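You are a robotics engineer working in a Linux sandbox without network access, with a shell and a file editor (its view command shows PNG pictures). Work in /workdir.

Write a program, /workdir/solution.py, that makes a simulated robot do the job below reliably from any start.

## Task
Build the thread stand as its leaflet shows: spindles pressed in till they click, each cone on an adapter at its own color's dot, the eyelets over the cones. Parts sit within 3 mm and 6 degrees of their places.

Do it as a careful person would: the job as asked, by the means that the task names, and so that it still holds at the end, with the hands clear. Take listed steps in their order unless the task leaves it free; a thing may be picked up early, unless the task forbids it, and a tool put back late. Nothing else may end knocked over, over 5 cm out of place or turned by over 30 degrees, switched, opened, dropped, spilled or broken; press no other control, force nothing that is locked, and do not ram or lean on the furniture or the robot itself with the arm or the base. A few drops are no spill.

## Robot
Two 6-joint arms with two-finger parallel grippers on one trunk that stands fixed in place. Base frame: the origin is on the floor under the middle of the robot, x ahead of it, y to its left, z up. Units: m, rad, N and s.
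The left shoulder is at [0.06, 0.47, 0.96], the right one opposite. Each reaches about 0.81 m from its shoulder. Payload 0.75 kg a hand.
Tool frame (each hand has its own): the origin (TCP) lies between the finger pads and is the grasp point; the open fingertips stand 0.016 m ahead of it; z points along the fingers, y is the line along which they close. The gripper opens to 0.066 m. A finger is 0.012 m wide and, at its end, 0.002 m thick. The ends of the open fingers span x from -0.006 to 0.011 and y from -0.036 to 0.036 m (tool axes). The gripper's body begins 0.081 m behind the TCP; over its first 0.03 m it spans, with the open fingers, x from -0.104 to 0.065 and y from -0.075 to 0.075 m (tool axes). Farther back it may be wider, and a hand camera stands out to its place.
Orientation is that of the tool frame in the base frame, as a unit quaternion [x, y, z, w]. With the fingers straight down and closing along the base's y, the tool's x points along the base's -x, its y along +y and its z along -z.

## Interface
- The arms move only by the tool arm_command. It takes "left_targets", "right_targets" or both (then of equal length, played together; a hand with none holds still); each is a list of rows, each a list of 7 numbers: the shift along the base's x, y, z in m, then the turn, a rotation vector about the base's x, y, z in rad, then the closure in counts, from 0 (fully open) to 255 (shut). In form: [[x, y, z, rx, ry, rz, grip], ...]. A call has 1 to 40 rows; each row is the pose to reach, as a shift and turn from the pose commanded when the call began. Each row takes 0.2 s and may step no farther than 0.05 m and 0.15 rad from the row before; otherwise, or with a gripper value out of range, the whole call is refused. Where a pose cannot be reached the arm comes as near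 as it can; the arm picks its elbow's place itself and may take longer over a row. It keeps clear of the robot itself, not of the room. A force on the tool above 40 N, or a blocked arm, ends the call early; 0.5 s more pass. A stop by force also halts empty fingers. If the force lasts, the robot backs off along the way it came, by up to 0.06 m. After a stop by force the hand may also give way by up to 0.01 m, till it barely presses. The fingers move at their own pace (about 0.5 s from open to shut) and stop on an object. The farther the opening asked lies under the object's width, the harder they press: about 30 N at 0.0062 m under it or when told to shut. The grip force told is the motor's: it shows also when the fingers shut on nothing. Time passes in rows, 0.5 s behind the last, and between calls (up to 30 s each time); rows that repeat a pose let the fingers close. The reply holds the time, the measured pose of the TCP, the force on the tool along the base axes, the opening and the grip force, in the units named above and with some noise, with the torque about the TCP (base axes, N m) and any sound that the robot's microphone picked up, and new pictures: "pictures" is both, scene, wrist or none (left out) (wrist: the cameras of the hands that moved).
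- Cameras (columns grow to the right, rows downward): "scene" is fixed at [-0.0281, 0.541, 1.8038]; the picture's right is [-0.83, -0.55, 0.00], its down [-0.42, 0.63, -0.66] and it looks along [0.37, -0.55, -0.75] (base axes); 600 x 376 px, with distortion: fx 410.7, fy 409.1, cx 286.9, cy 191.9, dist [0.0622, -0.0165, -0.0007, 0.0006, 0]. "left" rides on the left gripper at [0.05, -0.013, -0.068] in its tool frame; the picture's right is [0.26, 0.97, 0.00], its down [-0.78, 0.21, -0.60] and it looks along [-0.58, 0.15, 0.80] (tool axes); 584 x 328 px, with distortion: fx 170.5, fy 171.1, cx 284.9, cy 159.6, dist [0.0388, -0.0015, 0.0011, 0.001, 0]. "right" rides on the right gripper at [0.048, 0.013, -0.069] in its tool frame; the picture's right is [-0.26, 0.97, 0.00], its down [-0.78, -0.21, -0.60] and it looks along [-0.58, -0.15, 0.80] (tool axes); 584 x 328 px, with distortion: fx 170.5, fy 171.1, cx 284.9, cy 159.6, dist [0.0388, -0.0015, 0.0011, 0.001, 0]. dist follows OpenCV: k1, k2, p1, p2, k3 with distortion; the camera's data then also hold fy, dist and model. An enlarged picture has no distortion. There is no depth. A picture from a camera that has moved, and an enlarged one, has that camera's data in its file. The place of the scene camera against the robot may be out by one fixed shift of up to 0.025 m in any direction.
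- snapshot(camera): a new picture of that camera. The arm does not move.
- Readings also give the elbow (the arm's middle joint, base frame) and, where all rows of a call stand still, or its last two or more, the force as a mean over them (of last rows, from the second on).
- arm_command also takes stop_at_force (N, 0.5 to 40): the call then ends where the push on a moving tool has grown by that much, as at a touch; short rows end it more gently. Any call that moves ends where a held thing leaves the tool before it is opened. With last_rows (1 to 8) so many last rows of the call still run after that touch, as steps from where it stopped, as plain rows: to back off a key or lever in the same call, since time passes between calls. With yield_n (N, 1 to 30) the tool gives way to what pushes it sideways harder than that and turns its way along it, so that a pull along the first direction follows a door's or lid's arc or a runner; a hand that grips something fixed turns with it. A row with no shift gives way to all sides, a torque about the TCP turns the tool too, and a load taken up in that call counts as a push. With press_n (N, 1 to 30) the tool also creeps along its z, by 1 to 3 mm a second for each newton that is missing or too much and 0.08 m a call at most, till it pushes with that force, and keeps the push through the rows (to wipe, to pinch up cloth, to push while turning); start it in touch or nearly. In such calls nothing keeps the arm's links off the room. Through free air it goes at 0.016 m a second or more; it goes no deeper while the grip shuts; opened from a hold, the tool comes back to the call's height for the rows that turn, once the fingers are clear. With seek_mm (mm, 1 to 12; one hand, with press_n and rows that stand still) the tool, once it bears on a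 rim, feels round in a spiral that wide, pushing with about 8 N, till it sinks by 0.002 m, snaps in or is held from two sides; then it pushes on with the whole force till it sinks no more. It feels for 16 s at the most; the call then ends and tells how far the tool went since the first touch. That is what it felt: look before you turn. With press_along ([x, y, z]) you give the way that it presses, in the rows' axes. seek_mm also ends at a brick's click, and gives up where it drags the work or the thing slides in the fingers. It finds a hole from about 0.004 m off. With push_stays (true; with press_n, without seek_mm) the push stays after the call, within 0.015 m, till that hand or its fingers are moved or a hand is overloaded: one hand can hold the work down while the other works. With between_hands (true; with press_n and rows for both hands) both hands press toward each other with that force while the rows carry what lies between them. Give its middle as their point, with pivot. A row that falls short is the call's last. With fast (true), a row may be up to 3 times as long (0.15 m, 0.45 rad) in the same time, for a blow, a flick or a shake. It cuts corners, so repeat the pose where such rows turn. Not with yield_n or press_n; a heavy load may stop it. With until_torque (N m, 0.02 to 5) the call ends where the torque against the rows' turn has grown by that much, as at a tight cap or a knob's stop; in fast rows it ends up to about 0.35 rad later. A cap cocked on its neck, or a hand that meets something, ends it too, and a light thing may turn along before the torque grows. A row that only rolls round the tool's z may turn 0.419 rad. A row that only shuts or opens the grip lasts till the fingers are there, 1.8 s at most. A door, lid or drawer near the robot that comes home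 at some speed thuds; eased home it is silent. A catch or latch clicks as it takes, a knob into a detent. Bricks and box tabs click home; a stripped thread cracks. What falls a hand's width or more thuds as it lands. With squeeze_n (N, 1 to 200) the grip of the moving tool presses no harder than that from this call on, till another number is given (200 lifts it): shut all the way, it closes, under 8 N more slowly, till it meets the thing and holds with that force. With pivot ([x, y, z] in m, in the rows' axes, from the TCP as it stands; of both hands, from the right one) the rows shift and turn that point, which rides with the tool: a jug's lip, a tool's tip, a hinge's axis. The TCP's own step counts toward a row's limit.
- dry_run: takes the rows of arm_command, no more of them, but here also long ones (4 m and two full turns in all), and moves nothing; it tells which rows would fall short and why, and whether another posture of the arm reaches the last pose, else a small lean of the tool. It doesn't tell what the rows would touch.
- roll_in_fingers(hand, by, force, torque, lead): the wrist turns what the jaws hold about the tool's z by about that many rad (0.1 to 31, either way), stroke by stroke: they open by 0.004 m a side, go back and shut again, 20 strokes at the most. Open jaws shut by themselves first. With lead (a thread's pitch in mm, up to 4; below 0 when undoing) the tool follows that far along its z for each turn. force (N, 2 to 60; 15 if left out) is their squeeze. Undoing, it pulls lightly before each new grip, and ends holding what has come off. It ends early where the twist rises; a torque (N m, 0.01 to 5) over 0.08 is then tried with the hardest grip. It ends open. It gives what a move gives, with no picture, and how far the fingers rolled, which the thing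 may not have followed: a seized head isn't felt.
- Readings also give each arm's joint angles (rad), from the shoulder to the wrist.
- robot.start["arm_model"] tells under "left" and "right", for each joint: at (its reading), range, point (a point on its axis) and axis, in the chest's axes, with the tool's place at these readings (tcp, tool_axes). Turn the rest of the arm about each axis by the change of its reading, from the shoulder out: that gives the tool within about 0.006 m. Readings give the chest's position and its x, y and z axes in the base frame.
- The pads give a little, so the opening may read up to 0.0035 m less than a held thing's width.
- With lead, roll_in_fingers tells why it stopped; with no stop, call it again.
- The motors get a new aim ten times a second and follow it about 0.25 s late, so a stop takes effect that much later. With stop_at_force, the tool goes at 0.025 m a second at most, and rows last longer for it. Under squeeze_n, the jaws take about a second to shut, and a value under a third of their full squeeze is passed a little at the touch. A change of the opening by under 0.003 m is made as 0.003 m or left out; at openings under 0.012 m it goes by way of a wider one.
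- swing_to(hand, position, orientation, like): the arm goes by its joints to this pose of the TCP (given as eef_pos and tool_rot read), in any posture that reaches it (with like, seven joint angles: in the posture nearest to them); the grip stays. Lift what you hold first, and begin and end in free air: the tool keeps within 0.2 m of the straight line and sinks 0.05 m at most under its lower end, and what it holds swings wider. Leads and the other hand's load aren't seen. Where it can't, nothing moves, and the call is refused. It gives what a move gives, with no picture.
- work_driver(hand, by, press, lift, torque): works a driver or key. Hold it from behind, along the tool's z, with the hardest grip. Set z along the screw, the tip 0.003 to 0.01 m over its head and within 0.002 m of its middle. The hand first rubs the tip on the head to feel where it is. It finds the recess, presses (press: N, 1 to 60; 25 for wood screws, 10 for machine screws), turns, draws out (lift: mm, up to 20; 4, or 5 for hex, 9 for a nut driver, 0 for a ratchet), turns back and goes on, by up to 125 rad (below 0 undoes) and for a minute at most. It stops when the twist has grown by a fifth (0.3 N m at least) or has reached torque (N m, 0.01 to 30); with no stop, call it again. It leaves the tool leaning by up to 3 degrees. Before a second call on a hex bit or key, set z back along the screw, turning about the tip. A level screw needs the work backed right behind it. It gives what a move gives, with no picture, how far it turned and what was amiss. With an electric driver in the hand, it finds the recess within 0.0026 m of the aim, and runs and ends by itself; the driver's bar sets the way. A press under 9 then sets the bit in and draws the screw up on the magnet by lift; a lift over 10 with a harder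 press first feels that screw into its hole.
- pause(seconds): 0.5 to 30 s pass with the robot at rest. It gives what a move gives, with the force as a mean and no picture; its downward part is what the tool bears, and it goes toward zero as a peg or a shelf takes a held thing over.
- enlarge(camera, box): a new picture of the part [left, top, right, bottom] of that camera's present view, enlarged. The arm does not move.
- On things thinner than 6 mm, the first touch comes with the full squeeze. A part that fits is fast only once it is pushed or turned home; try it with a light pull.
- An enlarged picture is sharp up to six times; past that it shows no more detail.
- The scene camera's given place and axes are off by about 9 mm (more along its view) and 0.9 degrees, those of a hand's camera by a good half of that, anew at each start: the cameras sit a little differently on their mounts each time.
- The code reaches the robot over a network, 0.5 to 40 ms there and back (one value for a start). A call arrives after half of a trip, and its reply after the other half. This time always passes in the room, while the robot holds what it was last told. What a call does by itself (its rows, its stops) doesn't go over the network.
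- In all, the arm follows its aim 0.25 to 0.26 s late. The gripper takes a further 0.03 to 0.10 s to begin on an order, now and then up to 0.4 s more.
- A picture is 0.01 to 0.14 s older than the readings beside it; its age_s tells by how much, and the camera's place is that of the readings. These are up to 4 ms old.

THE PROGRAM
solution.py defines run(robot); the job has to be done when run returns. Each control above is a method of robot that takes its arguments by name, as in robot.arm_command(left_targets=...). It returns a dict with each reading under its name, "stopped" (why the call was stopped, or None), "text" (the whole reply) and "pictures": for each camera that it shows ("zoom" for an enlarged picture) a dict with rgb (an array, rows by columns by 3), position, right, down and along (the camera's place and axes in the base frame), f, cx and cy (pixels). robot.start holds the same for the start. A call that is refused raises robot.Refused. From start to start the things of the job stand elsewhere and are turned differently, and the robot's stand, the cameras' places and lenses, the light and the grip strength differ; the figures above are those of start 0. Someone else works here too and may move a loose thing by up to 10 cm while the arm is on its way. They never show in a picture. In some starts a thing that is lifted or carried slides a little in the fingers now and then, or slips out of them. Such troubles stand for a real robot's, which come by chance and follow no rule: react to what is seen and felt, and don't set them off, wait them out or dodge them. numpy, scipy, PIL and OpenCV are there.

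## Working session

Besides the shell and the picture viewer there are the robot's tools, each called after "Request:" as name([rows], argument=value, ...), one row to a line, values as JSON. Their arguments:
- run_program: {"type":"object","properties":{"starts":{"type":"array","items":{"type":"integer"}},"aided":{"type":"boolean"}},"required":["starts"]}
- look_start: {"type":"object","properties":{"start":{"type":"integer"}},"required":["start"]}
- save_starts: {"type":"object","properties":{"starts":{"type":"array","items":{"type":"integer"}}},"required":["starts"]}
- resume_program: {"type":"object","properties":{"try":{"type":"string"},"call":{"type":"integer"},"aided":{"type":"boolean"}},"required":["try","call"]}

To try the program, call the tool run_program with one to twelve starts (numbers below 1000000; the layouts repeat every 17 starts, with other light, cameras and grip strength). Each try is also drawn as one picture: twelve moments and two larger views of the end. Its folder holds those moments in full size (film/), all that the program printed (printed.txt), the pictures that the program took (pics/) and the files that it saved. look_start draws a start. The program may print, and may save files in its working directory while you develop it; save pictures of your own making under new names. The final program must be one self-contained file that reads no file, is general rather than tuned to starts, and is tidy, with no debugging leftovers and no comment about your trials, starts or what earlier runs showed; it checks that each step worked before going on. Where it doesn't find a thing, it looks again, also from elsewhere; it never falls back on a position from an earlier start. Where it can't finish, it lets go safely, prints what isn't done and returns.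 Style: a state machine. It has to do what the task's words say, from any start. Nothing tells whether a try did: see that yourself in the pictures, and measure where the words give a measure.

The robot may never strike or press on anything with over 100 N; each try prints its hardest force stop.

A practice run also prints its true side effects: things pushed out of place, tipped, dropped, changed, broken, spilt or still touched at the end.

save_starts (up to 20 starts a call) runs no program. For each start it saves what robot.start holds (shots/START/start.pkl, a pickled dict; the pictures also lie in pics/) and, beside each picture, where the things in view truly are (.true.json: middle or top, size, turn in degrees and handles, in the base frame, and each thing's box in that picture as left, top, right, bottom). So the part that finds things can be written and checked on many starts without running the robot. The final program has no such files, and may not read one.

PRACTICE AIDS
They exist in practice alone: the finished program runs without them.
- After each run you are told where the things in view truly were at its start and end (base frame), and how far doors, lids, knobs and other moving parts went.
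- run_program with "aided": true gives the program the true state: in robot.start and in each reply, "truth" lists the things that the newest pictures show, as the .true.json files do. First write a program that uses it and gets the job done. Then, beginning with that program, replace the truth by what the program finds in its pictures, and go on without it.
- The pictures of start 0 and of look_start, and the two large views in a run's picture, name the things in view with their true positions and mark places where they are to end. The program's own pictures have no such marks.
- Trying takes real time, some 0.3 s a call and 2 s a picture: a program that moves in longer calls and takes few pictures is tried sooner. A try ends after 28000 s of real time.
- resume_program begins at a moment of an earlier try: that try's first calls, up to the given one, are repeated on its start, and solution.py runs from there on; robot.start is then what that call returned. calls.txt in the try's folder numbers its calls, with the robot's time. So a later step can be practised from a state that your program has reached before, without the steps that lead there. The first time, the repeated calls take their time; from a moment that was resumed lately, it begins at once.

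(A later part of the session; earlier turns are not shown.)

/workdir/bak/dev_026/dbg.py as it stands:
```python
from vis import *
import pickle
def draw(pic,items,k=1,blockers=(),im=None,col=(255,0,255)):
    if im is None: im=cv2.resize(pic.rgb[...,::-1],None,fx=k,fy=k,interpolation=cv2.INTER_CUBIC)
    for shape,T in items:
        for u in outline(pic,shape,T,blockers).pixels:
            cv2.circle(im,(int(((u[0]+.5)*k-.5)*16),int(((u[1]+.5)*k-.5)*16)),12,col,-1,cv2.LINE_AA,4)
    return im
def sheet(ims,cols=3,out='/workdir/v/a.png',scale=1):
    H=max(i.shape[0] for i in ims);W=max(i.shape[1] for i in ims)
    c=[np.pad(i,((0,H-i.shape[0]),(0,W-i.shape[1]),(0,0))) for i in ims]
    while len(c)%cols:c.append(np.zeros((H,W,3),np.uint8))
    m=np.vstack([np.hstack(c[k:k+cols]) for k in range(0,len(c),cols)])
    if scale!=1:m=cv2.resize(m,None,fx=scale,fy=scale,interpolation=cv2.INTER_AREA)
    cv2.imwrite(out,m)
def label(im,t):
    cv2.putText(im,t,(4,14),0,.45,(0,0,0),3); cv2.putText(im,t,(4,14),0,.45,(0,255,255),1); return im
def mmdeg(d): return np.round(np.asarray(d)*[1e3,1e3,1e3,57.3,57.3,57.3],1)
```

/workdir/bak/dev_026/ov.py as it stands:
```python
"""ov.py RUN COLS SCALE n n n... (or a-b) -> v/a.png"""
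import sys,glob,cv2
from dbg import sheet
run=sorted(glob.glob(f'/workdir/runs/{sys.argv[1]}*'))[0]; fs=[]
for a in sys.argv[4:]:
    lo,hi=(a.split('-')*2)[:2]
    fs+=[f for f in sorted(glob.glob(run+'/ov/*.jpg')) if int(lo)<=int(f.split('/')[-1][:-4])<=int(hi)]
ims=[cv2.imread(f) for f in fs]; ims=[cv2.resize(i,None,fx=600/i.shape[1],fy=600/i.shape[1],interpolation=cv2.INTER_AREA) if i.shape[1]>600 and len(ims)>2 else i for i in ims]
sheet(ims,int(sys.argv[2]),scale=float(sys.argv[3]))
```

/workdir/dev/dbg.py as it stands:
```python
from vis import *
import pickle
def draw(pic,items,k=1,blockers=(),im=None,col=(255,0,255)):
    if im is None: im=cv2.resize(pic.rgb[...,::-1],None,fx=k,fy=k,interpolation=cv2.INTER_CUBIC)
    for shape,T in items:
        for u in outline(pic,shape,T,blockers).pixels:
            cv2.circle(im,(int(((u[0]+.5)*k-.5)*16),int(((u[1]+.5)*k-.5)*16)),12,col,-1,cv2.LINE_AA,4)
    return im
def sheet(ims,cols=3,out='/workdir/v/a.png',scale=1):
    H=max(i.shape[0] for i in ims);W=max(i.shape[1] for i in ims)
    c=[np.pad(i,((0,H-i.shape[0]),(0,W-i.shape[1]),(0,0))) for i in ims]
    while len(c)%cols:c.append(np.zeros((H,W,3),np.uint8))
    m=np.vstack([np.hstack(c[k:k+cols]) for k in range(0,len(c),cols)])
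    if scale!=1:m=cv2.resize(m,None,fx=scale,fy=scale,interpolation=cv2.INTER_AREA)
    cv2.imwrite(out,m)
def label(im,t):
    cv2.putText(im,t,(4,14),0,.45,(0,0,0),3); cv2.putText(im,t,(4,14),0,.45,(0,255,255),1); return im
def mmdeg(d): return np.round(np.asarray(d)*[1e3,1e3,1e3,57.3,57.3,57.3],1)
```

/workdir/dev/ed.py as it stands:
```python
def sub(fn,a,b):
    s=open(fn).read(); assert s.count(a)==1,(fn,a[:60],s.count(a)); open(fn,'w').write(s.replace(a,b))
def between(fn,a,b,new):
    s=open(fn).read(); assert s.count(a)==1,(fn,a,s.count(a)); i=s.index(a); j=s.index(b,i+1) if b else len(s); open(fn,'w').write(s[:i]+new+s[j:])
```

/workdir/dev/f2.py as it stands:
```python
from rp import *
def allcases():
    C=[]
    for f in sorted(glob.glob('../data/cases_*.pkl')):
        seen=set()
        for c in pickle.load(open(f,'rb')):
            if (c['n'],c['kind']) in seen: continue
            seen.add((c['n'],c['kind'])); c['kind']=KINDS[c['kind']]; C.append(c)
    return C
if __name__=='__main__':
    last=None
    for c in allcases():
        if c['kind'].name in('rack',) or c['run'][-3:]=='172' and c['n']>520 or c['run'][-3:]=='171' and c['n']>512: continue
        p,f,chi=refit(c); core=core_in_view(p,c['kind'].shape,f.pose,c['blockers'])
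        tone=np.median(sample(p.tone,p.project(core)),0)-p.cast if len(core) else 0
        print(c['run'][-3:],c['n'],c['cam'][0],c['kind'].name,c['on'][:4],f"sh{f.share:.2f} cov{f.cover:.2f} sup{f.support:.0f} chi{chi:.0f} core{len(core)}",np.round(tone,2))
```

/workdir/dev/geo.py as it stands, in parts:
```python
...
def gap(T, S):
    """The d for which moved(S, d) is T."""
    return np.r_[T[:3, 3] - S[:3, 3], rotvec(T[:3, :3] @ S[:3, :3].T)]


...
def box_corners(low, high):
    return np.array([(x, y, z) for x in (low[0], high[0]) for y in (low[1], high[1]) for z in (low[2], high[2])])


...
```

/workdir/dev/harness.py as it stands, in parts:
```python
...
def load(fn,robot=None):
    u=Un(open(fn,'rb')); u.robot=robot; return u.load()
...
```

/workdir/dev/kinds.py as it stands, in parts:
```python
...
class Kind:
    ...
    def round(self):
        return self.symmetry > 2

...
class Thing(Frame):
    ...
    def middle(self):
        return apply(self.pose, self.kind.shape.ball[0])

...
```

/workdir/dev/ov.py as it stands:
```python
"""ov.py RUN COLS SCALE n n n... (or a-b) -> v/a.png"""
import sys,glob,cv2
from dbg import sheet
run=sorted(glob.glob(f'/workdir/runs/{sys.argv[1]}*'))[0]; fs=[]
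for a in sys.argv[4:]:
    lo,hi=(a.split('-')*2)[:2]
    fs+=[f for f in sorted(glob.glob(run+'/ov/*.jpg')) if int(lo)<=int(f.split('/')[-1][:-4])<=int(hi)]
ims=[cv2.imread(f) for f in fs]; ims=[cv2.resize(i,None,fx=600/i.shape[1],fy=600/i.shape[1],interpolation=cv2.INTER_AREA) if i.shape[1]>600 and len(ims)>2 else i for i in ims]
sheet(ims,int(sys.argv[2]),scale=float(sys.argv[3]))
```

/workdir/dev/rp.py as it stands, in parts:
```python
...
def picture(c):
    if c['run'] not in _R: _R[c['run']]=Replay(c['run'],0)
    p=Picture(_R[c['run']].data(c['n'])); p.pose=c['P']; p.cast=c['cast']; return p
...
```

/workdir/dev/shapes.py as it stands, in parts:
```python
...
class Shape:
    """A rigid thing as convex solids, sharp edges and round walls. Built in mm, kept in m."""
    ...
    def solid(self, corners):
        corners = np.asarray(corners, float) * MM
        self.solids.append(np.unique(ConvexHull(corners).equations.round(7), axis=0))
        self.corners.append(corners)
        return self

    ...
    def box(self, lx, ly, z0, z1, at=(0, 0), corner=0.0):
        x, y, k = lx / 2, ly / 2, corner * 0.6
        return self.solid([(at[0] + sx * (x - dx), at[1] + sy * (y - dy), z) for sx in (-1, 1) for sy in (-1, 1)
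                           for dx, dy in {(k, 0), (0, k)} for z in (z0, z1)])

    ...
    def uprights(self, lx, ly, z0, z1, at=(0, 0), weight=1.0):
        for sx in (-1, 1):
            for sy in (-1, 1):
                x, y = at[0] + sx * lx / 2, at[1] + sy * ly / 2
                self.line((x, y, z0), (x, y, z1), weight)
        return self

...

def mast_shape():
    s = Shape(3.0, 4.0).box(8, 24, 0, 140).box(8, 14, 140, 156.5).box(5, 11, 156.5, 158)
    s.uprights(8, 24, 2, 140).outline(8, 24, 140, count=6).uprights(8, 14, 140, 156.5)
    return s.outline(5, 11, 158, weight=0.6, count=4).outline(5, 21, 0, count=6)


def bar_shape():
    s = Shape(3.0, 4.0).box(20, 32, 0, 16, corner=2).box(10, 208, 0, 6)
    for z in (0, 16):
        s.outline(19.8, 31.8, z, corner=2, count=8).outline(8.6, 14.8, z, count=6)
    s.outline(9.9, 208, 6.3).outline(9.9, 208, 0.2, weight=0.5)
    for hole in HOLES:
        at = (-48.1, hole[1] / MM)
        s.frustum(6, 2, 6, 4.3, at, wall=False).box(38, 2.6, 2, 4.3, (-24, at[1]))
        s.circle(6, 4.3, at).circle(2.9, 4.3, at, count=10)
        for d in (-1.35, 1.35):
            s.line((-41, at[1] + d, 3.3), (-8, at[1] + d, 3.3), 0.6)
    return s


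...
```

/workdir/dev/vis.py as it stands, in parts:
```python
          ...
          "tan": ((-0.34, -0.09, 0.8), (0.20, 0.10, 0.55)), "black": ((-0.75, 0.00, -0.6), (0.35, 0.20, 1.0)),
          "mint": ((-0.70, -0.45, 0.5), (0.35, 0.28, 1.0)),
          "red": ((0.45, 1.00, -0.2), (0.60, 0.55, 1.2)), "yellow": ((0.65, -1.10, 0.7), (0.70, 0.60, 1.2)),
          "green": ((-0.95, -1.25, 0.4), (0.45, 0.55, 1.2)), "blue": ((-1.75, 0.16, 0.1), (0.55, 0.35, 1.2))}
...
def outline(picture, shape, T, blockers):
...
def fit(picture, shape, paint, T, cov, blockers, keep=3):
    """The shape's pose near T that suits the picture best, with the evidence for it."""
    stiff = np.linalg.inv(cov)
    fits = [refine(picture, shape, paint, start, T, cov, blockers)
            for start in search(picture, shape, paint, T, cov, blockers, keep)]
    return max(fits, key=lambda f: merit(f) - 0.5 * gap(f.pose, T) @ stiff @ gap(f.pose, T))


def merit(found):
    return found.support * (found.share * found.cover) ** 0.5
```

```bash
cd /workdir && ls shots | head -30 | tr '\n' ' '; f=$(find shots/0 -name '*scene*.true.json' | head -1); head -c 900 $f; echo; cat dev/s3.py; cat dev/top.py | head -30
```

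```text
0 1 10 11 12 13 14 15 16 2 3 4 5 6 7 8 9 {"time_s": 0.0, "things": [{"name": "thread stand base", "centre": [0.54, -0.229, 0.928], "size": [0.264, 0.1, 0.038], "yaw": -80.0, "tilt": 0, "foot_top_z": [0.909, 0.947], "box": [238, 107, 302, 171]}, {"name": "cone adapter", "centre": [0.544, -0.033, 0.922], "size": [0.025, 0.025, 0.026], "yaw": -39.0, "tilt": 0, "foot_top_z": [0.909, 0.935], "box": [226, 168, 236, 181]}, {"name": "cone adapter", "centre": [0.424, -0.166, 0.922], "size": [0.025, 0.025, 0.026], "yaw": 99.0, "tilt": 0, "foot_top_z": [0.909, 0.935], "box": [288, 157, 296, 169]}, {"name": "yellow thread cone", "centre": [0.495, -0.42, 0.95], "size": [0.046, 0.046, 0.082], "yaw": -93.0, "tilt": 0, "foot_top_z": [0.909, 0.991], "box": [309, 89, 323, 116]}, {"name": "cone adapter", "centre": [0.429, -0.25, 0.922], "size": [0.025, 0.025, 0.026], "yaw": 44.0, "tilt": 0, "foot_top_z": [0.909, 0.935], "box": [302, 141, 310, 152
"""offline replay of the recorded surveys: s3.py [layouts]"""
from s2 import *
import bench as BM
class Fake:
    def __init__(s,st): s.start=st
WHY=os.environ.get('WHY','').split(',')
def explain(self,camera,picture,kind,blob,known,*a):
    if kind.name in WHY:
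        bl=self.blockers(camera); G=[T for lv in self.levels(picture,kind,blob) for T in self.guesses(picture,kind,blob,known,lv)]
        print(camera.name,kind.name,'blob',blob.sum(),np.argwhere(blob).mean(0)[::-1],'guesses',len(G))
        for T in G:
            f=fit(picture,kind.shape,kind.paint,T,kind.doubt(T,0.002+0.06*kind.shape.ball[1]+2*kind.roughness)+camera.level_doubt(T[:3,3]),bl,2)
            print(f'   {T[:2,3]*1e3} yaw {yaw_of(T)/DEG:.0f} room {self.has_room(picture,kind,T,bl)} spill {spill(picture,kind,T):.2f} -> {f.pose[:2,3]*1e3} yaw {yaw_of(f.pose)/DEG:.0f} tilt {angle(f.pose[:3,2],EZ)/DEG:.0f} sh {f.share:.2f} cov {f.cover:.2f} sup {f.support:.0f} spill {spill(picture,kind,f.pose):.2f}')
    return E0(self,camera,picture,kind,blob,known,*a)
E0=Bench.explain; Bench.explain=explain
def show(b,cam,p):
    p.pose=cam.pose; im=None
    for t in b.things: im=draw(p,[t.solid],blockers=b.blockers(cam,t),im=im,col=(255,0,255) if t.present else (0,0,255))
    return im if im is not None else p.rgb[...,::-1].copy()
def one(L,verbose=False):
    shots=pickle.load(open(rundir(L)+'/shots.pkl','rb')); moves,st=pickle.load(open(rundir(L)+'/moves.pkl','rb'))
    b0=load(glob.glob(rundir(L)+'/st/0000*')[0]).bench
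    B=load(glob.glob(rundir(L)+'/st/0000*')[0]); b=B.bench; it=iter(shots); t0=time.time()
    Camera.shoot=lambda s,points=None: next(it)[1]
    if verbose:
        M0=Camera.measure
        def measure(s,picture,thing,blockers,seen=None):
            T=inv(s.pose)@thing.pose; f=M0(s,picture,thing,blockers,seen); d=gap(inv(s.pose)@thing.pose,T)
            if not WHY[0] or thing.kind.name in WHY: print(f"   {s.name} {'new ' if seen is not None else ''}{thing.kind.name} {thing.middle[:2]} "+(f"sh{f.share:.2f} cov{f.cover:.2f} sup{f.support:.0f} d{mmdeg(d)}" if f else 'FAILED'))
            return f
        Camera.measure=measure
    for a in b.arms: b.calibrate_hand(a); a.joints=B.rest_posture(a); a.loosen(np.diag(OFFSET_DRIFT**2))
    p=b.panorama(); b.study(b.overview,p); ims=[label(show(b,b.overview,p),f'L{L}')]; cols=[b.one('base') and b.dot_colours(b.overview,p)]
    for n,d,_ in it:
        a=b.arms[n=='right']; b.other(a).joints=B.rest_posture(b.other(a)); a.loosen(np.diag(OFFSET_DRIFT**2)*.6)
        p=a.camera.develop(d); b.study(a.camera,p); ims.append(show(b,a.camera,p)); cols.append(b.one('base') and b.dot_colours(a.camera,p))
    for a in b.arms: a.joints=B.rest_posture(a)
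    B.steps=leaflet_steps(next(c for c in cols if c)); save(B,f'../data/sv{L}.pkl')
    print(L,f'{time.time()-t0:.0f}s {resource.getrusage(0).ru_maxrss//1024}MB',sum(bool(c) for c in cols),compare(b,truth_of(L)),flush=True)
    if verbose: print([f'{t.kind.name} {t.quality:.2f}' for t in b.things]); cv2.imwrite('../v/b.png',ims[0]); sheet(ims[1:],3)
if __name__=='__main__':
    from multiprocessing import Pool
    Ls=[int(a) for a in sys.argv[1:]] or range(17)
    with Pool(2) as P: P.starmap(one,[(L,len(Ls)<2) for L in Ls],1)
"""top.py files... : plan view of a saved Builder"""
from harness import *
def top(b,box=(.28,.66,-.16,.40),k=1000):
    im=np.full((int((box[1]-box[0])*k),int((box[3]-box[2])*k),3),60,np.uint8)
    px=lambda P:np.c_[(box[3]-P[:,1])*k,(box[1]-P[:,0])*k].round().astype(np.int32)
    cv2.line(im,*map(tuple,px(np.array([[b.front,1],[b.front,-1]])).tolist()),(0,0,255))
    parts=[(apply(t.pose,c),t) for t in b.things for c in t.kind.shape.corners]
    for P,t in sorted(parts,key=lambda p:p[0][:,2].max()):
        h=cv2.convexHull(px(P)); g=int(np.clip(90+(P[:,2].max()-TABLE)*1500,0,255)); cv2.fillConvexPoly(im,h,(g,g,g) if t.kind.name!='spindle' else (120,255,255)); cv2.polylines(im,[h],True,(0,0,0))
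    for t in b.all('spindle'): cv2.putText(im,f'{angle(t.pose[:3,2],EZ)/DEG:.0f}',tuple(px(t.pose[None,:2,3])[0].tolist()),0,.4,(255,0,0))
    return im
if __name__=='__main__': sheet([label(top(load(f'../data/sv{L}.pkl').bench),'L'+L) for L in sys.argv[1:]],3)
```

```bash
cd /workdir && python - <<'E'
import json,glob
import numpy as np
for d in sorted(glob.glob('shots/*'),key=lambda s:int(s.split('/')[-1]))[:17]:
    fs=glob.glob(d+'/**/*scene*.true.json',recursive=True)
    L=json.load(open(fs[0]))['things']
    out=[]
    for o in L:
        n=o.get('name','')
        if not any(k in n for k in('cone','adapter','spindle','mast','bar')):
            p=o['centre']
            out.append(f"{n.split()[-1][:7]}({p[0]:.2f},{p[1]:.2f})")
    xs=np.array([o['centre'] for o in L if any(k in o.get('name','') for k in('cone','adapter','spindle','mast','bar'))])
    print(d.split('/')[-1],' '.join(out),'| x',xs[:,0].min().round(2),xs[:,0].max().round(2),'y',xs[:,1].min().round(2),xs[:,1].max().round(2))
E
cd dev; grep -n "vase\|mast" ../runs/026_start185/log.txt | sed -n '1,8p;$p' | cut -c1-150; grep -n "new mast" ../runs/026_start185/log.txt | cut -c1-150;  grep -n "GRIP" ../runs/026_start185/log.txt | tail -3; python ov.py 026_start185 2 1 670-690
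```

```text
0 base(0.54,-0.23) thread(0.53,0.06) | x 0.4 0.59 y -0.57 0.27
1 base(0.54,-0.17) | x 0.37 0.58 y -0.55 0.32
2 base(0.54,-0.18) dish(0.66,0.28) | x 0.4 0.6 y -0.54 0.19
3 base(0.48,-0.18) | x 0.33 0.54 y -0.57 0.29
4 base(0.53,-0.18) | x 0.4 0.59 y -0.56 0.29
5 base(0.57,-0.19) | x 0.44 0.64 y -0.51 0.26
6 base(0.51,-0.29) drawer(0.72,0.49) | x 0.33 0.54 y -0.64 0.19
7 base(0.53,-0.19) | x 0.4 0.59 y -0.53 0.32
8 base(0.50,-0.25) drawer(0.72,0.54) | x 0.33 0.54 y -0.58 0.2
9 base(0.55,-0.17) | x 0.42 0.63 y -0.56 0.29
10 base(0.47,-0.26) drawer(0.72,0.49) | x 0.34 0.51 y -0.65 0.23
11 base(0.53,-0.16) | x 0.37 0.59 y -0.53 0.36
12 base(0.58,-0.20) | x 0.44 0.63 y -0.6 0.28
13 base(0.50,-0.23) drawer(0.77,0.54) drawer(0.77,0.54) | x 0.39 0.6 y -0.55 0.2
14 base(0.51,-0.21) drawer(0.72,0.54) | x 0.35 0.53 y -0.6 0.25
15 base(0.50,-0.17) drawer(0.72,0.59) | x 0.31 0.54 y -0.5 0.3
16 base(0.51,-0.22) leaflet(0.69,-0.24) | x 0.34 0.54 y -0.53 0.22
52:   #18 left new mast sh0.86 cov0.76 sup98 d[-0.2 -0.2  0.1 -0.1  0.3 -0. ]
224:   #95 right mast sh0.73 cov0.28 sup50 d[ 0.5 -0.5  0.5  0.  -0.1  0.3]
387:== call 173 PICK mast done 3 wall 667 cpu 100
399:   #177 left mast sh0.61 cov0.44 sup69 d[-0.2 -0.3 -0.1 -0.1  0.1  0.1]
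402:   #179 left mast sh0.71 cov0.39 sup99 d[ 0.4  0.1  0.9 -0.2  0.1  0.4]
408:   #183 left mast sh0.77 cov0.57 sup77 d[ 0.8 -0.  -0.2  0.1  0.4  0.1]
409:== call 183 SET_DOWN mast done 3 wall 692 cpu 102
413:   #186 left mast sh0.83 cov0.73 sup84 d[-0.7  0.1  0.7  0.1 -0.4 -0.2]
1677:== call 742 FINISH mast done 12 wall 1832 cpu 210
52:   #18 left new mast sh0.86 cov0.76 sup98 d[-0.2 -0.2  0.1 -0.1  0.3 -0. ]
1392:   #617 left new mast sh0.87 cov0.87 sup88 d[-1.4  0.1  0.3 -0.2 -0.7 -0.7]
1548:   #686 right new mast sh0.86 cov0.81 sup40 d[-0.3 -0.9 -0.2 -0.1 -0.4  0.1]
1191:      GRIP right h98 w24/38 l30 c1.6 at [0.42 0.11 1.03] tilt 56
1569:      GRIP right h102 w8/22 l-45 c2.6 at [ 0.61 -0.33  0.92] tilt 91
1625:      GRIP right h102 w8/22 l-45 c2.6 at [ 0.61 -0.33  0.92] tilt 91
```

View /workdir/v/a.png

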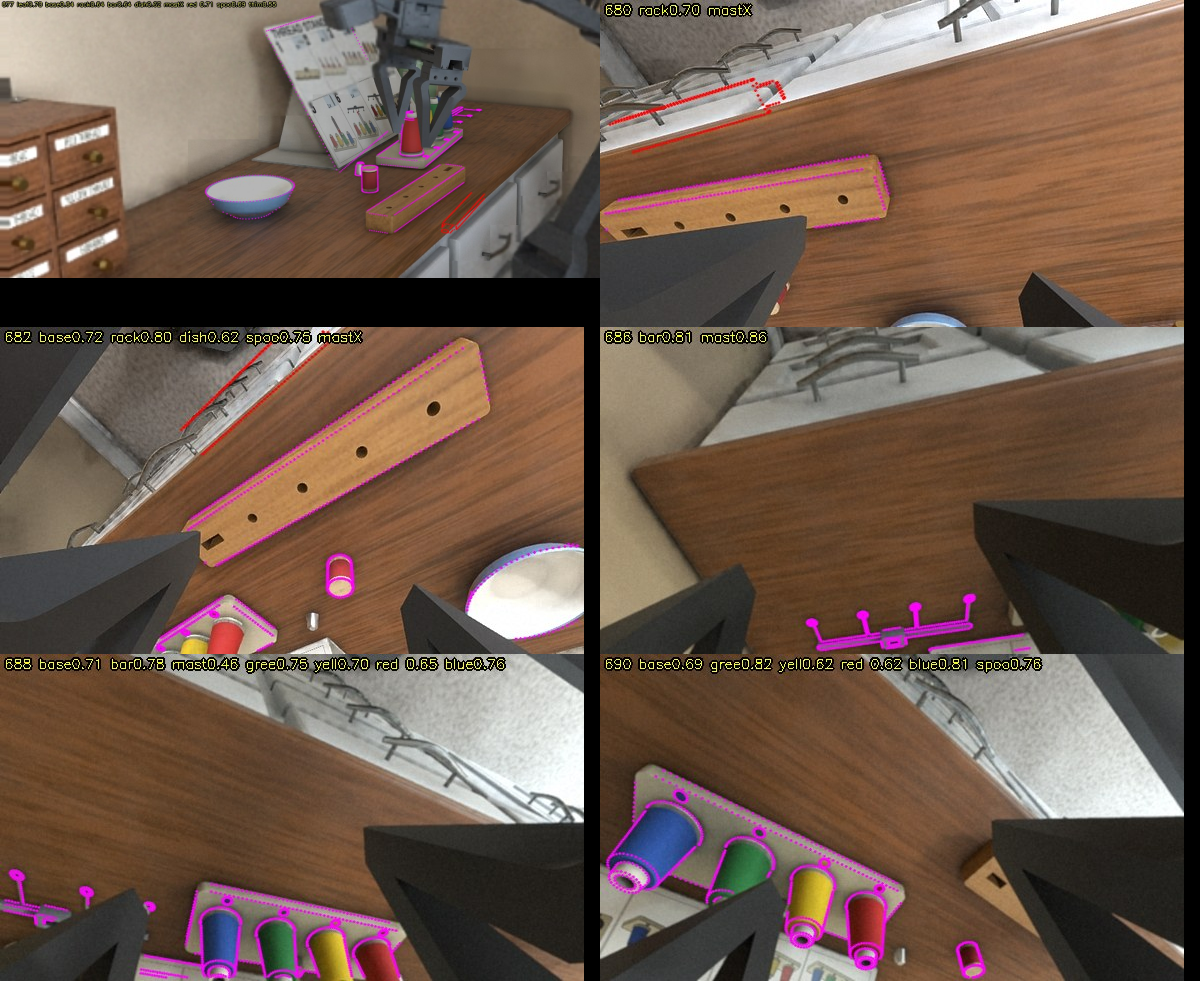

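```bash
cd /workdir/dev && python - <<'E'
from harness import *
ims=[]
for L in range(17):
    b=load(f'../data/sv{L}.pkl').bench
    print(L,f'front {b.front:.2f} wall {b.wall:.2f}',[(t.kind.name,t.middle[:2].round(2).tolist(),round(t.quality,2)) for t in b.things if t.kind.name in('vase','dish','leaflet')])
    im=cv2.imread(glob.glob(f'../shots/{L}/**/*scene*.png',recursive=True)[0])
    ims.append(label(cv2.resize(im[20:230,130:430],(300,210)),str(L)))
sheet(ims+[ims[0]*0]*3,4)
E
```

```text
0 front 0.36 wall -0.67 [('leaflet', [0.76, -0.23], np.float64(0.63)), ('vase', [0.71, -0.53], np.float64(0.42)), ('dish', [0.66, 0.23], np.float64(0.65))]
1 front 0.34 wall -0.67 [('leaflet', [0.75, -0.12], np.float64(0.68)), ('vase', [0.71, -0.48], np.float64(0.54)), ('dish', [0.67, 0.28], np.float64(0.83))]
2 front 0.36 wall -0.68 [('leaflet', [0.74, -0.17], np.float64(0.93)), ('vase', [0.7, -0.48], np.float64(0.55)), ('dish', [0.65, 0.28], np.float64(0.88))]
3 front 0.31 wall -0.65 [('leaflet', [0.7, -0.15], np.float64(0.73)), ('vase', [0.65, -0.46], np.float64(0.48)), ('dish', [0.6, 0.29], np.float64(0.83))]
4 front 0.34 wall -0.65 [('leaflet', [0.74, -0.17], np.float64(0.61)), ('vase', [0.7, -0.47], np.float64(0.55)), ('dish', [0.65, 0.29], np.float64(0.76))]
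5 front 0.44 wall -0.65 [('leaflet', [0.78, -0.19], np.float64(0.92)), ('vase', [0.74, -0.47], np.float64(0.54)), ('dish', [0.71, 0.28], np.float64(0.83))]
6 front 0.29 wall -0.74 [('leaflet', [0.71, -0.31], np.float64(0.82)), ('vase', [0.65, -0.58], np.float64(0.55)), ('dish', [0.61, 0.18], np.float64(0.87))]
7 front 0.36 wall -0.65 [('leaflet', [0.74, -0.19], np.float64(0.94)), ('vase', [0.69, -0.47], np.float64(0.48)), ('dish', [0.66, 0.28], np.float64(0.89))]
8 front 0.31 wall -0.69 [('leaflet', [0.71, -0.25], np.float64(0.81)), ('vase', [0.65, -0.52], np.float64(0.56)), ('dish', [0.61, 0.23], np.float64(0.74))]
9 front 0.40 wall -0.65 [('leaflet', [0.81, -0.19], np.float64(0.76)), ('vase', [0.75, -0.47], np.float64(0.52)), ('dish', [0.71, 0.28], np.float64(0.79))]
10 front 0.30 wall -0.71 [('leaflet', [0.7, -0.3], np.float64(0.82)), ('vase', [0.65, -0.58], np.float64(0.58)), ('dish', [0.61, 0.18], np.float64(0.74))]
11 front 0.35 wall -0.65 [('leaflet', [0.76, -0.2], np.float64(0.75)), ('vase', [0.7, -0.48], np.float64(0.54)), ('dish', [0.66, 0.28], np.float64(0.83))]
12 front 0.38 wall -0.71 [('leaflet', [0.8, -0.22], np.float64(0.63)), ('vase', [0.75, -0.53], np.float64(0.55)), ('dish', [0.71, 0.23], np.float64(0.81))]
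13 front 0.34 wall -0.70 [('leaflet', [0.75, -0.13], np.float64(0.73)), ('vase', [0.7, -0.52], np.float64(0.51)), ('dish', [0.66, 0.23], np.float64(0.83))]
14 front 0.28 wall -0.70 [('leaflet', [0.69, -0.23], np.float64(0.73)), ('vase', [0.65, -0.52], np.float64(0.47)), ('dish', [0.61, 0.24], np.float64(0.85))]
15 front 0.30 wall -0.64 [('leaflet', [0.7, -0.19], np.float64(0.78)), ('vase', [0.66, -0.47], np.float64(0.61)), ('dish', [0.61, 0.29], np.float64(0.85))]
16 front 0.30 wall -0.70 [('leaflet', [0.7, -0.24], np.float64(0.7)), ('vase', [0.65, -0.52], np.float64(0.47)), ('dish', [0.6, 0.23], np.float64(0.71))]
```

View /workdir/v/a.png

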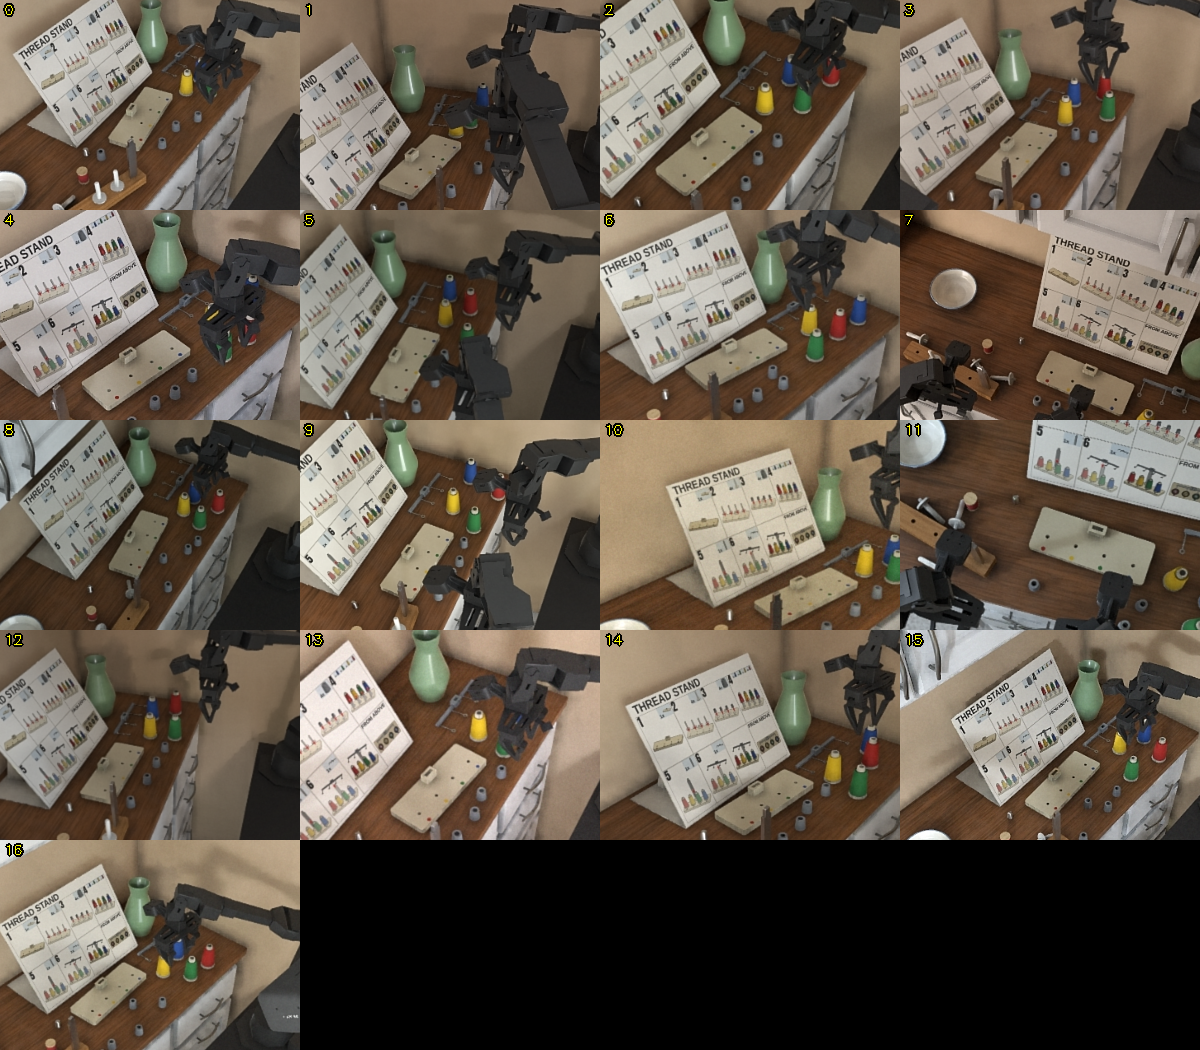

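```bash
cd /workdir/dev && python - <<'E'
from ed import *
between('shapes.py','def mast_shape():','def bar_shape','''def mast_shape():
    s = Shape(2.0, 4.0).box(8, 24, 0, 140).box(8, 14, 140, 156)
    s.solid(np.r_[box_corners((-4, -7, 156), (4, 7, 156)), box_corners((-2.8, -5.8, 158), (2.8, 5.8, 158))])
    s.uprights(8, 24, 2, 140).outline(8, 24, 140, count=10).uprights(8, 14, 140, 156)
    return s.outline(8, 14, 156, count=8).outline(5.6, 11.6, 158, count=8).outline(5, 21, 0, count=6)


''')
sub('vis.py','''          "mint": ((-0.70, -0.45, 0.5), (0.35, 0.28, 1.0)),
''','''          "mint": ((-0.70, -0.45, 0.5), (0.35, 0.28, 1.0)), "pale": ((-0.50, -0.05, 0.5), (0.42, 0.18, 1.5)),
''')
sub('vis.py','(found.share * found.cover) ** 0.5','(found.share * (found.cover + 0.2)) ** 0.5')
E
cat > f5.py <<'E'
from f2 import *
for c in allcases():
    if c['kind'].name in('rack',) or c['run'][-3:]=='172' and c['n']>520 or c['run'][-3:]=='171' and c['n']>512: continue
    p=picture(c); out=[]
    for paint in (c['kind'].paint,'pale' if c['kind'].paint in 'white grey steel beige' else c['kind'].paint):
        f=fit(p,c['kind'].shape,paint,c['T'],c['doubt'],c['blockers']); d=gap(f.pose,c['T']); chi=d@np.linalg.solve(c['doubt'],d)
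        out.append(f"sh{f.share:.2f} cov{f.cover:.2f} sup{f.support:3.0f} chi{chi:3.0f}")
    print(c['run'][-3:],c['n'],c['cam'][0],f"{c['kind'].name[:7]:7}",c['on'][:4],' | '.join(out))
E
timeout 550 python f5.py
```

```text
170 30 r base    None sh0.44 cov0.91 sup132 chi  6 | sh0.44 cov0.98 sup132 chi  6
170 555 l spindle None sh0.93 cov0.90 sup178 chi 35 | sh0.93 cov0.95 sup178 chi 35
170 561 l spindle None sh0.92 cov0.91 sup178 chi 37 | sh0.92 cov0.95 sup178 chi 37
170 590 l spindle None sh0.92 cov0.91 sup181 chi 28 | sh0.92 cov0.95 sup181 chi 28
170 809 s red con Thin sh0.24 cov0.00 sup  8 chi  0 | sh0.24 cov0.00 sup  8 chi  0
170 902 r mast    None sh0.18 cov0.84 sup 33 chi  1 | sh0.18 cov0.80 sup 33 chi  1
170 995 r mast    Thin sh0.70 cov0.07 sup114 chi  0 | sh0.70 cov0.87 sup114 chi  0
170 1010 r mast    Thin sh0.73 cov0.11 sup120 chi  3 | sh0.73 cov0.88 sup120 chi  3
170 1047 r mast    Thin sh0.82 cov0.07 sup132 chi  9 | sh0.82 cov0.87 sup132 chi  9
170 1084 r mast    Thin sh0.72 cov0.10 sup117 chi  2 | sh0.72 cov0.86 sup117 chi  2
170 1121 r mast    Thin sh0.69 cov0.10 sup112 chi  1 | sh0.69 cov0.89 sup112 chi  1
170 1158 r mast    Thin sh0.75 cov0.07 sup118 chi  2 | sh0.75 cov0.88 sup118 chi  2
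170 1195 r mast    Thin sh0.68 cov0.07 sup106 chi  1 | sh0.68 cov0.87 sup106 chi  1
170 1232 r mast    Thin sh0.71 cov0.08 sup110 chi  2 | sh0.71 cov0.90 sup110 chi  2
170 1269 r mast    Thin sh0.72 cov0.12 sup116 chi  1 | sh0.72 cov0.88 sup116 chi  1
171 97 r spindle None sh0.55 cov0.22 sup 18 chi  0 | sh0.55 cov0.97 sup 18 chi  0
171 504 r mast    Arm sh0.72 cov0.10 sup140 chi  0 | sh0.72 cov0.74 sup140 chi  0
171 508 r mast    Arm sh0.54 cov0.19 sup 98 chi  2 | sh0.54 cov0.80 sup 98 chi  2
171 510 r mast    Arm sh0.29 cov0.13 sup 48 chi  2 | sh0.73 cov0.60 sup136 chi  3
172 328 r adapter None sh0.03 cov0.00 sup  2 chi  0 | sh0.03 cov0.03 sup  2 chi  0
172 479 r mast    Arm sh0.76 cov0.08 sup140 chi  0 | sh0.76 cov0.78 sup140 chi  0
172 480 r mast    Arm sh0.77 cov0.07 sup118 chi  0 | sh0.77 cov0.73 sup118 chi  0
172 508 r mast    Arm sh0.61 cov0.05 sup122 chi  2 | sh0.61 cov0.90 sup126 chi  2
172 511 s mast    Arm sh0.20 cov0.73 sup 62 chi 20 | sh0.23 cov0.92 sup 71 chi  5
172 514 r mast    Arm sh0.58 cov0.01 sup113 chi  4 | sh0.58 cov0.95 sup120 chi  7
172 516 r mast    Arm sh0.59 cov0.02 sup132 chi  3 | sh0.58 cov0.95 sup121 chi  2
172 518 r mast    Arm sh0.58 cov0.02 sup119 chi  3 | sh0.58 cov0.95 sup124 chi  3
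172 520 r mast    Arm sh0.60 cov0.02 sup113 chi  3 | sh0.60 cov0.95 sup115 chi  3
173 83 r spindle None sh0.46 cov0.30 sup 20 chi  0 | sh0.46 cov0.98 sup 20 chi  0
173 283 r adapter None sh0.09 cov0.00 sup  7 chi  0 | sh0.09 cov0.01 sup  7 chi  0
173 504 r mast    Arm sh0.73 cov0.16 sup140 chi  0 | sh0.73 cov0.77 sup140 chi  0
173 508 r mast    Arm sh0.76 cov0.13 sup145 chi  0 | sh0.76 cov0.72 sup144 chi  0
173 524 r mast    Arm sh0.76 cov0.14 sup146 chi  0 | sh0.76 cov0.72 sup146 chi  0
173 528 r mast    Arm sh0.76 cov0.11 sup145 chi  0 | sh0.76 cov0.71 sup147 chi  0
173 532 r mast    Arm sh0.77 cov0.12 sup147 chi  0 | sh0.77 cov0.73 sup147 chi  0
173 534 r mast    Arm sh0.78 cov0.14 sup150 chi  0 | sh0.78 cov0.74 sup149 chi  0
173 538 r mast    Arm sh0.77 cov0.14 sup148 chi  0 | sh0.77 cov0.71 sup148 chi  0
173 540 r mast    Arm sh0.77 cov0.16 sup150 chi  0 | sh0.77 cov0.72 sup149 chi  0
173 553 r mast    Thin sh0.34 cov0.11 sup 32 chi  6 | sh0.40 cov0.93 sup 38 chi 12
173 554 s mast    Thin sh0.06 cov0.53 sup 11 chi  0 | sh0.06 cov0.78 sup 11 chi  0
173 556 r mast    Thin sh0.20 cov0.41 sup 44 chi  2 | sh0.16 cov0.75 sup 35 chi  1
173 558 s mast    Thin sh0.05 cov0.60 sup 14 chi  1 | sh0.09 cov0.77 sup 23 chi  0
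173 604 r mast    None sh0.10 cov0.58 sup 12 chi  3 | sh0.10 cov0.99 sup 12 chi  3
173 606 r mast    None sh0.22 cov0.54 sup 31 chi  6 | sh0.22 cov0.82 sup 32 chi  6
173 675 r mast    Arm sh0.73 cov0.07 sup135 chi  0 | sh0.73 cov0.90 sup135 chi  0
173 676 r mast    Arm sh0.76 cov0.09 sup116 chi  0 | sh0.76 cov0.76 sup117 chi  0
173 678 s mast    Arm sh0.26 cov0.51 sup 74 chi  7 | sh0.26 cov0.95 sup 74 chi  5
173 679 r mast    Arm sh0.28 cov0.52 sup 42 chi 12 | sh0.29 cov0.89 sup 45 chi 12
173 682 r mast    Arm sh0.25 cov0.47 sup 49 chi  7 | sh0.56 cov0.96 sup123 chi 49
173 684 r mast    Arm sh0.34 cov0.59 sup 32 chi 11 | sh0.53 cov0.97 sup107 chi 11
173 686 r mast    Arm sh0.27 cov0.56 sup 18 chi  7 | sh0.54 cov0.97 sup114 chi 13
173 691 r mast    Arm sh0.15 cov0.68 sup 14 chi  5 | sh0.24 cov0.98 sup 32 chi  2
173 693 r mast    Arm sh0.12 cov0.83 sup 18 chi 11 | sh0.10 cov0.92 sup 17 chi 11
173 695 r mast    Arm sh0.12 cov0.83 sup 17 chi  7 | sh0.14 cov0.91 sup 20 chi  6
173 697 r mast    Arm sh0.12 cov0.83 sup 15 chi  4 | sh0.13 cov0.92 sup 18 chi  5
173 701 r mast    Thin sh0.35 cov0.06 sup 34 chi 13 | sh0.39 cov0.95 sup 37 chi 14
173 702 s mast    Thin sh0.05 cov0.24 sup  4 chi 14 | sh0.11 cov0.46 sup  9 chi  2
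173 704 r mast    Thin sh0.17 cov0.41 sup 37 chi  1 | sh0.18 cov0.76 sup 43 chi  3
173 706 s mast    Thin sh0.08 cov0.57 sup 21 chi  0 | sh0.07 cov0.83 sup 19 chi  6
173 869 r mast    Thin sh0.78 cov0.08 sup150 chi  4 | sh0.78 cov0.84 sup150 chi  4
173 873 r mast    Thin sh0.79 cov0.08 sup122 chi  1 | sh0.79 cov0.86 sup122 chi  1
173 875 r mast    Thin sh0.81 cov0.07 sup123 chi  1 | sh0.81 cov0.88 sup123 chi  1
173 877 r mast    Thin sh0.83 cov0.11 sup125 chi  1 | sh0.83 cov0.87 sup125 chi  1
173 885 r mast    Thin sh0.80 cov0.09 sup121 chi  0 | sh0.80 cov0.85 sup121 chi  0
173 887 r mast    Thin sh0.82 cov0.06 sup123 chi  0 | sh0.82 cov0.92 sup123 chi  0
173 893 r mast    Thin sh0.82 cov0.08 sup132 chi  0 | sh0.82 cov0.85 sup132 chi  0
173 905 r mast    Thin sh0.79 cov0.12 sup137 chi  0 | sh0.79 cov0.89 sup137 chi  0
173 907 r mast    Thin sh0.81 cov0.11 sup119 chi  1 | sh0.81 cov0.89 sup119 chi  1
173 910 r mast    Thin sh0.59 cov0.10 sup 99 chi  8 | sh0.59 cov0.92 sup 99 chi  8
177 41 r spindle Arm sh0.30 cov0.73 sup 26 chi  7 | sh0.74 cov0.98 sup 68 chi  0
177 345 s spindle Arm sh0.26 cov0.47 sup  2 chi  1 | sh0.26 cov0.74 sup  2 chi  1
177 534 r spindle Arm sh0.87 cov0.10 sup 91 chi  0 | sh0.87 cov0.99 sup 91 chi  0
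177 549 r spindle Arm sh0.78 cov0.09 sup 80 chi  1 | sh0.78 cov0.99 sup 80 chi  1
177 571 r spindle Arm sh0.84 cov0.08 sup 84 chi  0 | sh0.84 cov0.98 sup 84 chi  0
177 593 r spindle Arm sh0.81 cov0.10 sup 82 chi  0 | sh0.81 cov0.99 sup 82 chi  0
177 615 r spindle Arm sh0.81 cov0.11 sup 81 chi  1 | sh0.81 cov0.99 sup 81 chi  1
178 32 l spindle None sh0.34 cov0.98 sup 10 chi  0 | sh0.34 cov0.93 sup 10 chi  0
178 93 r spindle Arm sh0.74 cov0.12 sup 78 chi  0 | sh0.74 cov0.95 sup 78 chi  0
178 107 r spindle Arm sh0.75 cov0.13 sup 76 chi  0 | sh0.75 cov0.94 sup 76 chi  0
178 221 r spindle Arm sh0.68 cov0.10 sup 71 chi  1 | sh0.68 cov0.96 sup 71 chi  1
178 584 r spindle None sh0.90 cov0.95 sup102 chi 33 | sh0.90 cov0.94 sup102 chi 33
178 967 r mast    Thin sh0.82 cov0.10 sup 69 chi  1 | sh0.82 cov0.77 sup 69 chi  1
178 970 r mast    Thin sh0.71 cov0.03 sup 67 chi  1 | sh0.71 cov0.92 sup 67 chi  1
178 972 r mast    Thin sh0.63 cov0.03 sup 59 chi  1 | sh0.63 cov0.92 sup 59 chi  1
178 974 r mast    Thin sh0.58 cov0.12 sup 65 chi  1 | sh0.58 cov0.95 sup 65 chi  1
178 978 r bar     Thin sh0.73 cov0.86 sup232 chi 25 | sh0.73 cov0.90 sup232 chi 25
178 979 s mast    Thin sh0.27 cov0.71 sup 42 chi  6 | sh0.27 cov0.88 sup 42 chi  6
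178 979 s bar     Thin sh0.64 cov0.88 sup209 chi 29 | sh0.63 cov0.74 sup209 chi 29
178 1007 r bar     Thin sh0.33 cov0.83 sup102 chi  5 | sh0.33 cov0.89 sup102 chi  5
178 1034 r bar     Thin sh0.74 cov0.89 sup224 chi 26 | sh0.74 cov0.90 sup224 chi 26
178 1069 r mast    Thin sh0.60 cov0.14 sup 62 chi  3 | sh0.60 cov0.90 sup 62 chi  3
178 1073 r mast    Thin sh0.23 cov0.29 sup 27 chi  1 | sh0.23 cov0.87 sup 27 chi  1
178 1107 r mast    Thin sh0.65 cov0.17 sup 80 chi  2 | sh0.65 cov0.94 sup 80 chi  2
181 121 l bar     None sh0.40 cov0.63 sup 17 chi  0 | sh0.40 cov0.96 sup 17 chi  0
181 121 l yellow  None sh0.53 cov0.80 sup  4 chi  0 | sh0.53 cov0.80 sup  4 chi  0
181 121 l base    None sh0.37 cov0.78 sup 26 chi  0 | sh0.37 cov0.95 sup 26 chi  0
181 121 l spindle Thin sh0.52 cov0.25 sup 20 chi  4 | sh0.54 cov0.77 sup 21 chi  3
181 509 r mast    Thin sh0.77 cov0.09 sup117 chi  7 | sh0.77 cov0.72 sup117 chi  7
181 511 r mast    Thin sh0.79 cov0.09 sup106 chi  2 | sh0.79 cov0.90 sup106 chi  2
181 513 r mast    Thin sh0.79 cov0.09 sup106 chi  2 | sh0.79 cov0.88 sup106 chi  2
181 515 r mast    Thin sh0.80 cov0.07 sup 89 chi  1 | sh0.80 cov0.89 sup 89 chi  1
181 517 r mast    Thin sh0.88 cov0.06 sup 80 chi  1 | sh0.87 cov0.91 sup 79 chi  1
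181 520 r mast    Thin sh0.83 cov0.09 sup 77 chi  0 | sh0.83 cov0.92 sup 77 chi  0
181 524 r base    None sh1.00 cov0.71 sup  8 chi  0 | sh1.00 cov0.98 sup  8 chi  0
183 317 r base    None sh0.90 cov0.01 sup 78 chi  1 | sh0.90 cov0.85 sup 78 chi  1
183 321 r base    None sh0.89 cov0.10 sup 89 chi  1 | sh0.89 cov0.90 sup 89 chi  1
183 349 r spindle None sh0.69 cov0.14 sup 50 chi  0 | sh0.69 cov0.83 sup 50 chi  0
183 362 r base    None sh0.95 cov0.07 sup180 chi  0 | sh0.95 cov0.84 sup180 chi  0
183 394 r spindle None sh0.71 cov0.13 sup 44 chi  0 | sh0.71 cov0.83 sup 44 chi  0
183 407 r spindle Arm sh0.79 cov0.09 sup103 chi  0 | sh0.79 cov0.88 sup103 chi  0
183 411 r base    None sh0.95 cov0.01 sup 72 chi  0 | sh0.95 cov0.71 sup 72 chi  0
183 413 r base    None sh0.97 cov0.01 sup 68 chi  0 | sh0.97 cov0.70 sup 68 chi  0
183 415 r base    None sh0.97 cov0.01 sup 67 chi  0 | sh0.97 cov0.72 sup 67 chi  0
183 417 r base    None sh0.97 cov0.01 sup 64 chi  0 | sh0.97 cov0.71 sup 64 chi  0
183 424 r base    None sh0.96 cov0.01 sup 72 chi  0 | sh0.96 cov0.76 sup 72 chi  0
183 464 r mast    None sh0.27 cov0.41 sup 61 chi  1 | sh0.58 cov0.43 sup130 chi 58
183 506 r base    None sh0.93 cov0.08 sup115 chi  0 | sh0.93 cov0.83 sup115 chi  0
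183 537 r base    None sh0.74 cov0.14 sup112 chi 19 | sh0.74 cov0.82 sup112 chi 19
183 543 r base    None sh0.70 cov0.16 sup100 chi  5 | sh0.70 cov0.83 sup100 chi  5
183 564 r base    None sh0.74 cov0.12 sup 98 chi  0 | sh0.74 cov0.82 sup 98 chi  0
183 566 r base    None sh0.82 cov0.11 sup110 chi  0 | sh0.82 cov0.82 sup110 chi  0
183 568 r base    None sh0.68 cov0.12 sup 89 chi  1 | sh0.68 cov0.82 sup 89 chi  1
183 572 r base    None sh0.69 cov0.13 sup 91 chi  0 | sh0.69 cov0.82 sup 91 chi  0
183 579 r base    None sh0.75 cov0.11 sup125 chi  0 | sh0.75 cov0.80 sup125 chi  0
183 583 r bar     None sh0.65 cov0.18 sup 57 chi  0 | sh0.65 cov0.91 sup 57 chi  0
183 679 r base    None sh0.74 cov0.14 sup 80 chi  0 | sh0.74 cov0.88 sup 80 chi  0
183 681 r base    None sh0.59 cov0.20 sup 68 chi  8 | sh0.58 cov0.87 sup 68 chi  8
183 688 r base    None sh0.79 cov0.05 sup 74 chi  1 | sh0.79 cov0.75 sup 74 chi  1
183 692 r base    None sh0.88 cov0.04 sup 90 chi  0 | sh0.88 cov0.75 sup 90 chi  0
183 725 r blue co Thin sh0.17 cov0.49 sup 13 chi  1 | sh0.17 cov0.49 sup 13 chi  1
183 725 r mast    None sh0.20 cov0.66 sup 43 chi  1 | sh0.20 cov0.82 sup 43 chi  1
183 756 r mast    Thin sh0.49 cov0.19 sup 87 chi  1 | sh0.49 cov0.89 sup 87 chi  1
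183 783 r mast    Thin sh0.59 cov0.11 sup102 chi  0 | sh0.59 cov0.92 sup102 chi  0
183 810 r mast    Thin sh0.54 cov0.12 sup 96 chi  3 | sh0.54 cov0.88 sup 96 chi  3
185 129 l spindle None sh0.42 cov0.56 sup 60 chi  2 | sh0.42 cov0.80 sup 60 chi  2
185 338 s adapter Arm sh0.46 cov1.00 sup  7 chi  0 | sh0.46 cov0.84 sup  7 chi  0
185 477 l mast    None sh0.45 cov0.10 sup 87 chi  9 | sh0.45 cov0.19 sup 87 chi  9
185 484 l mast    None sh0.15 cov0.23 sup 31 chi 11 | sh0.26 cov0.36 sup 52 chi 31
185 605 r mast    Thin sh0.77 cov0.13 sup210 chi  3 | sh0.77 cov0.68 sup210 chi  3
```

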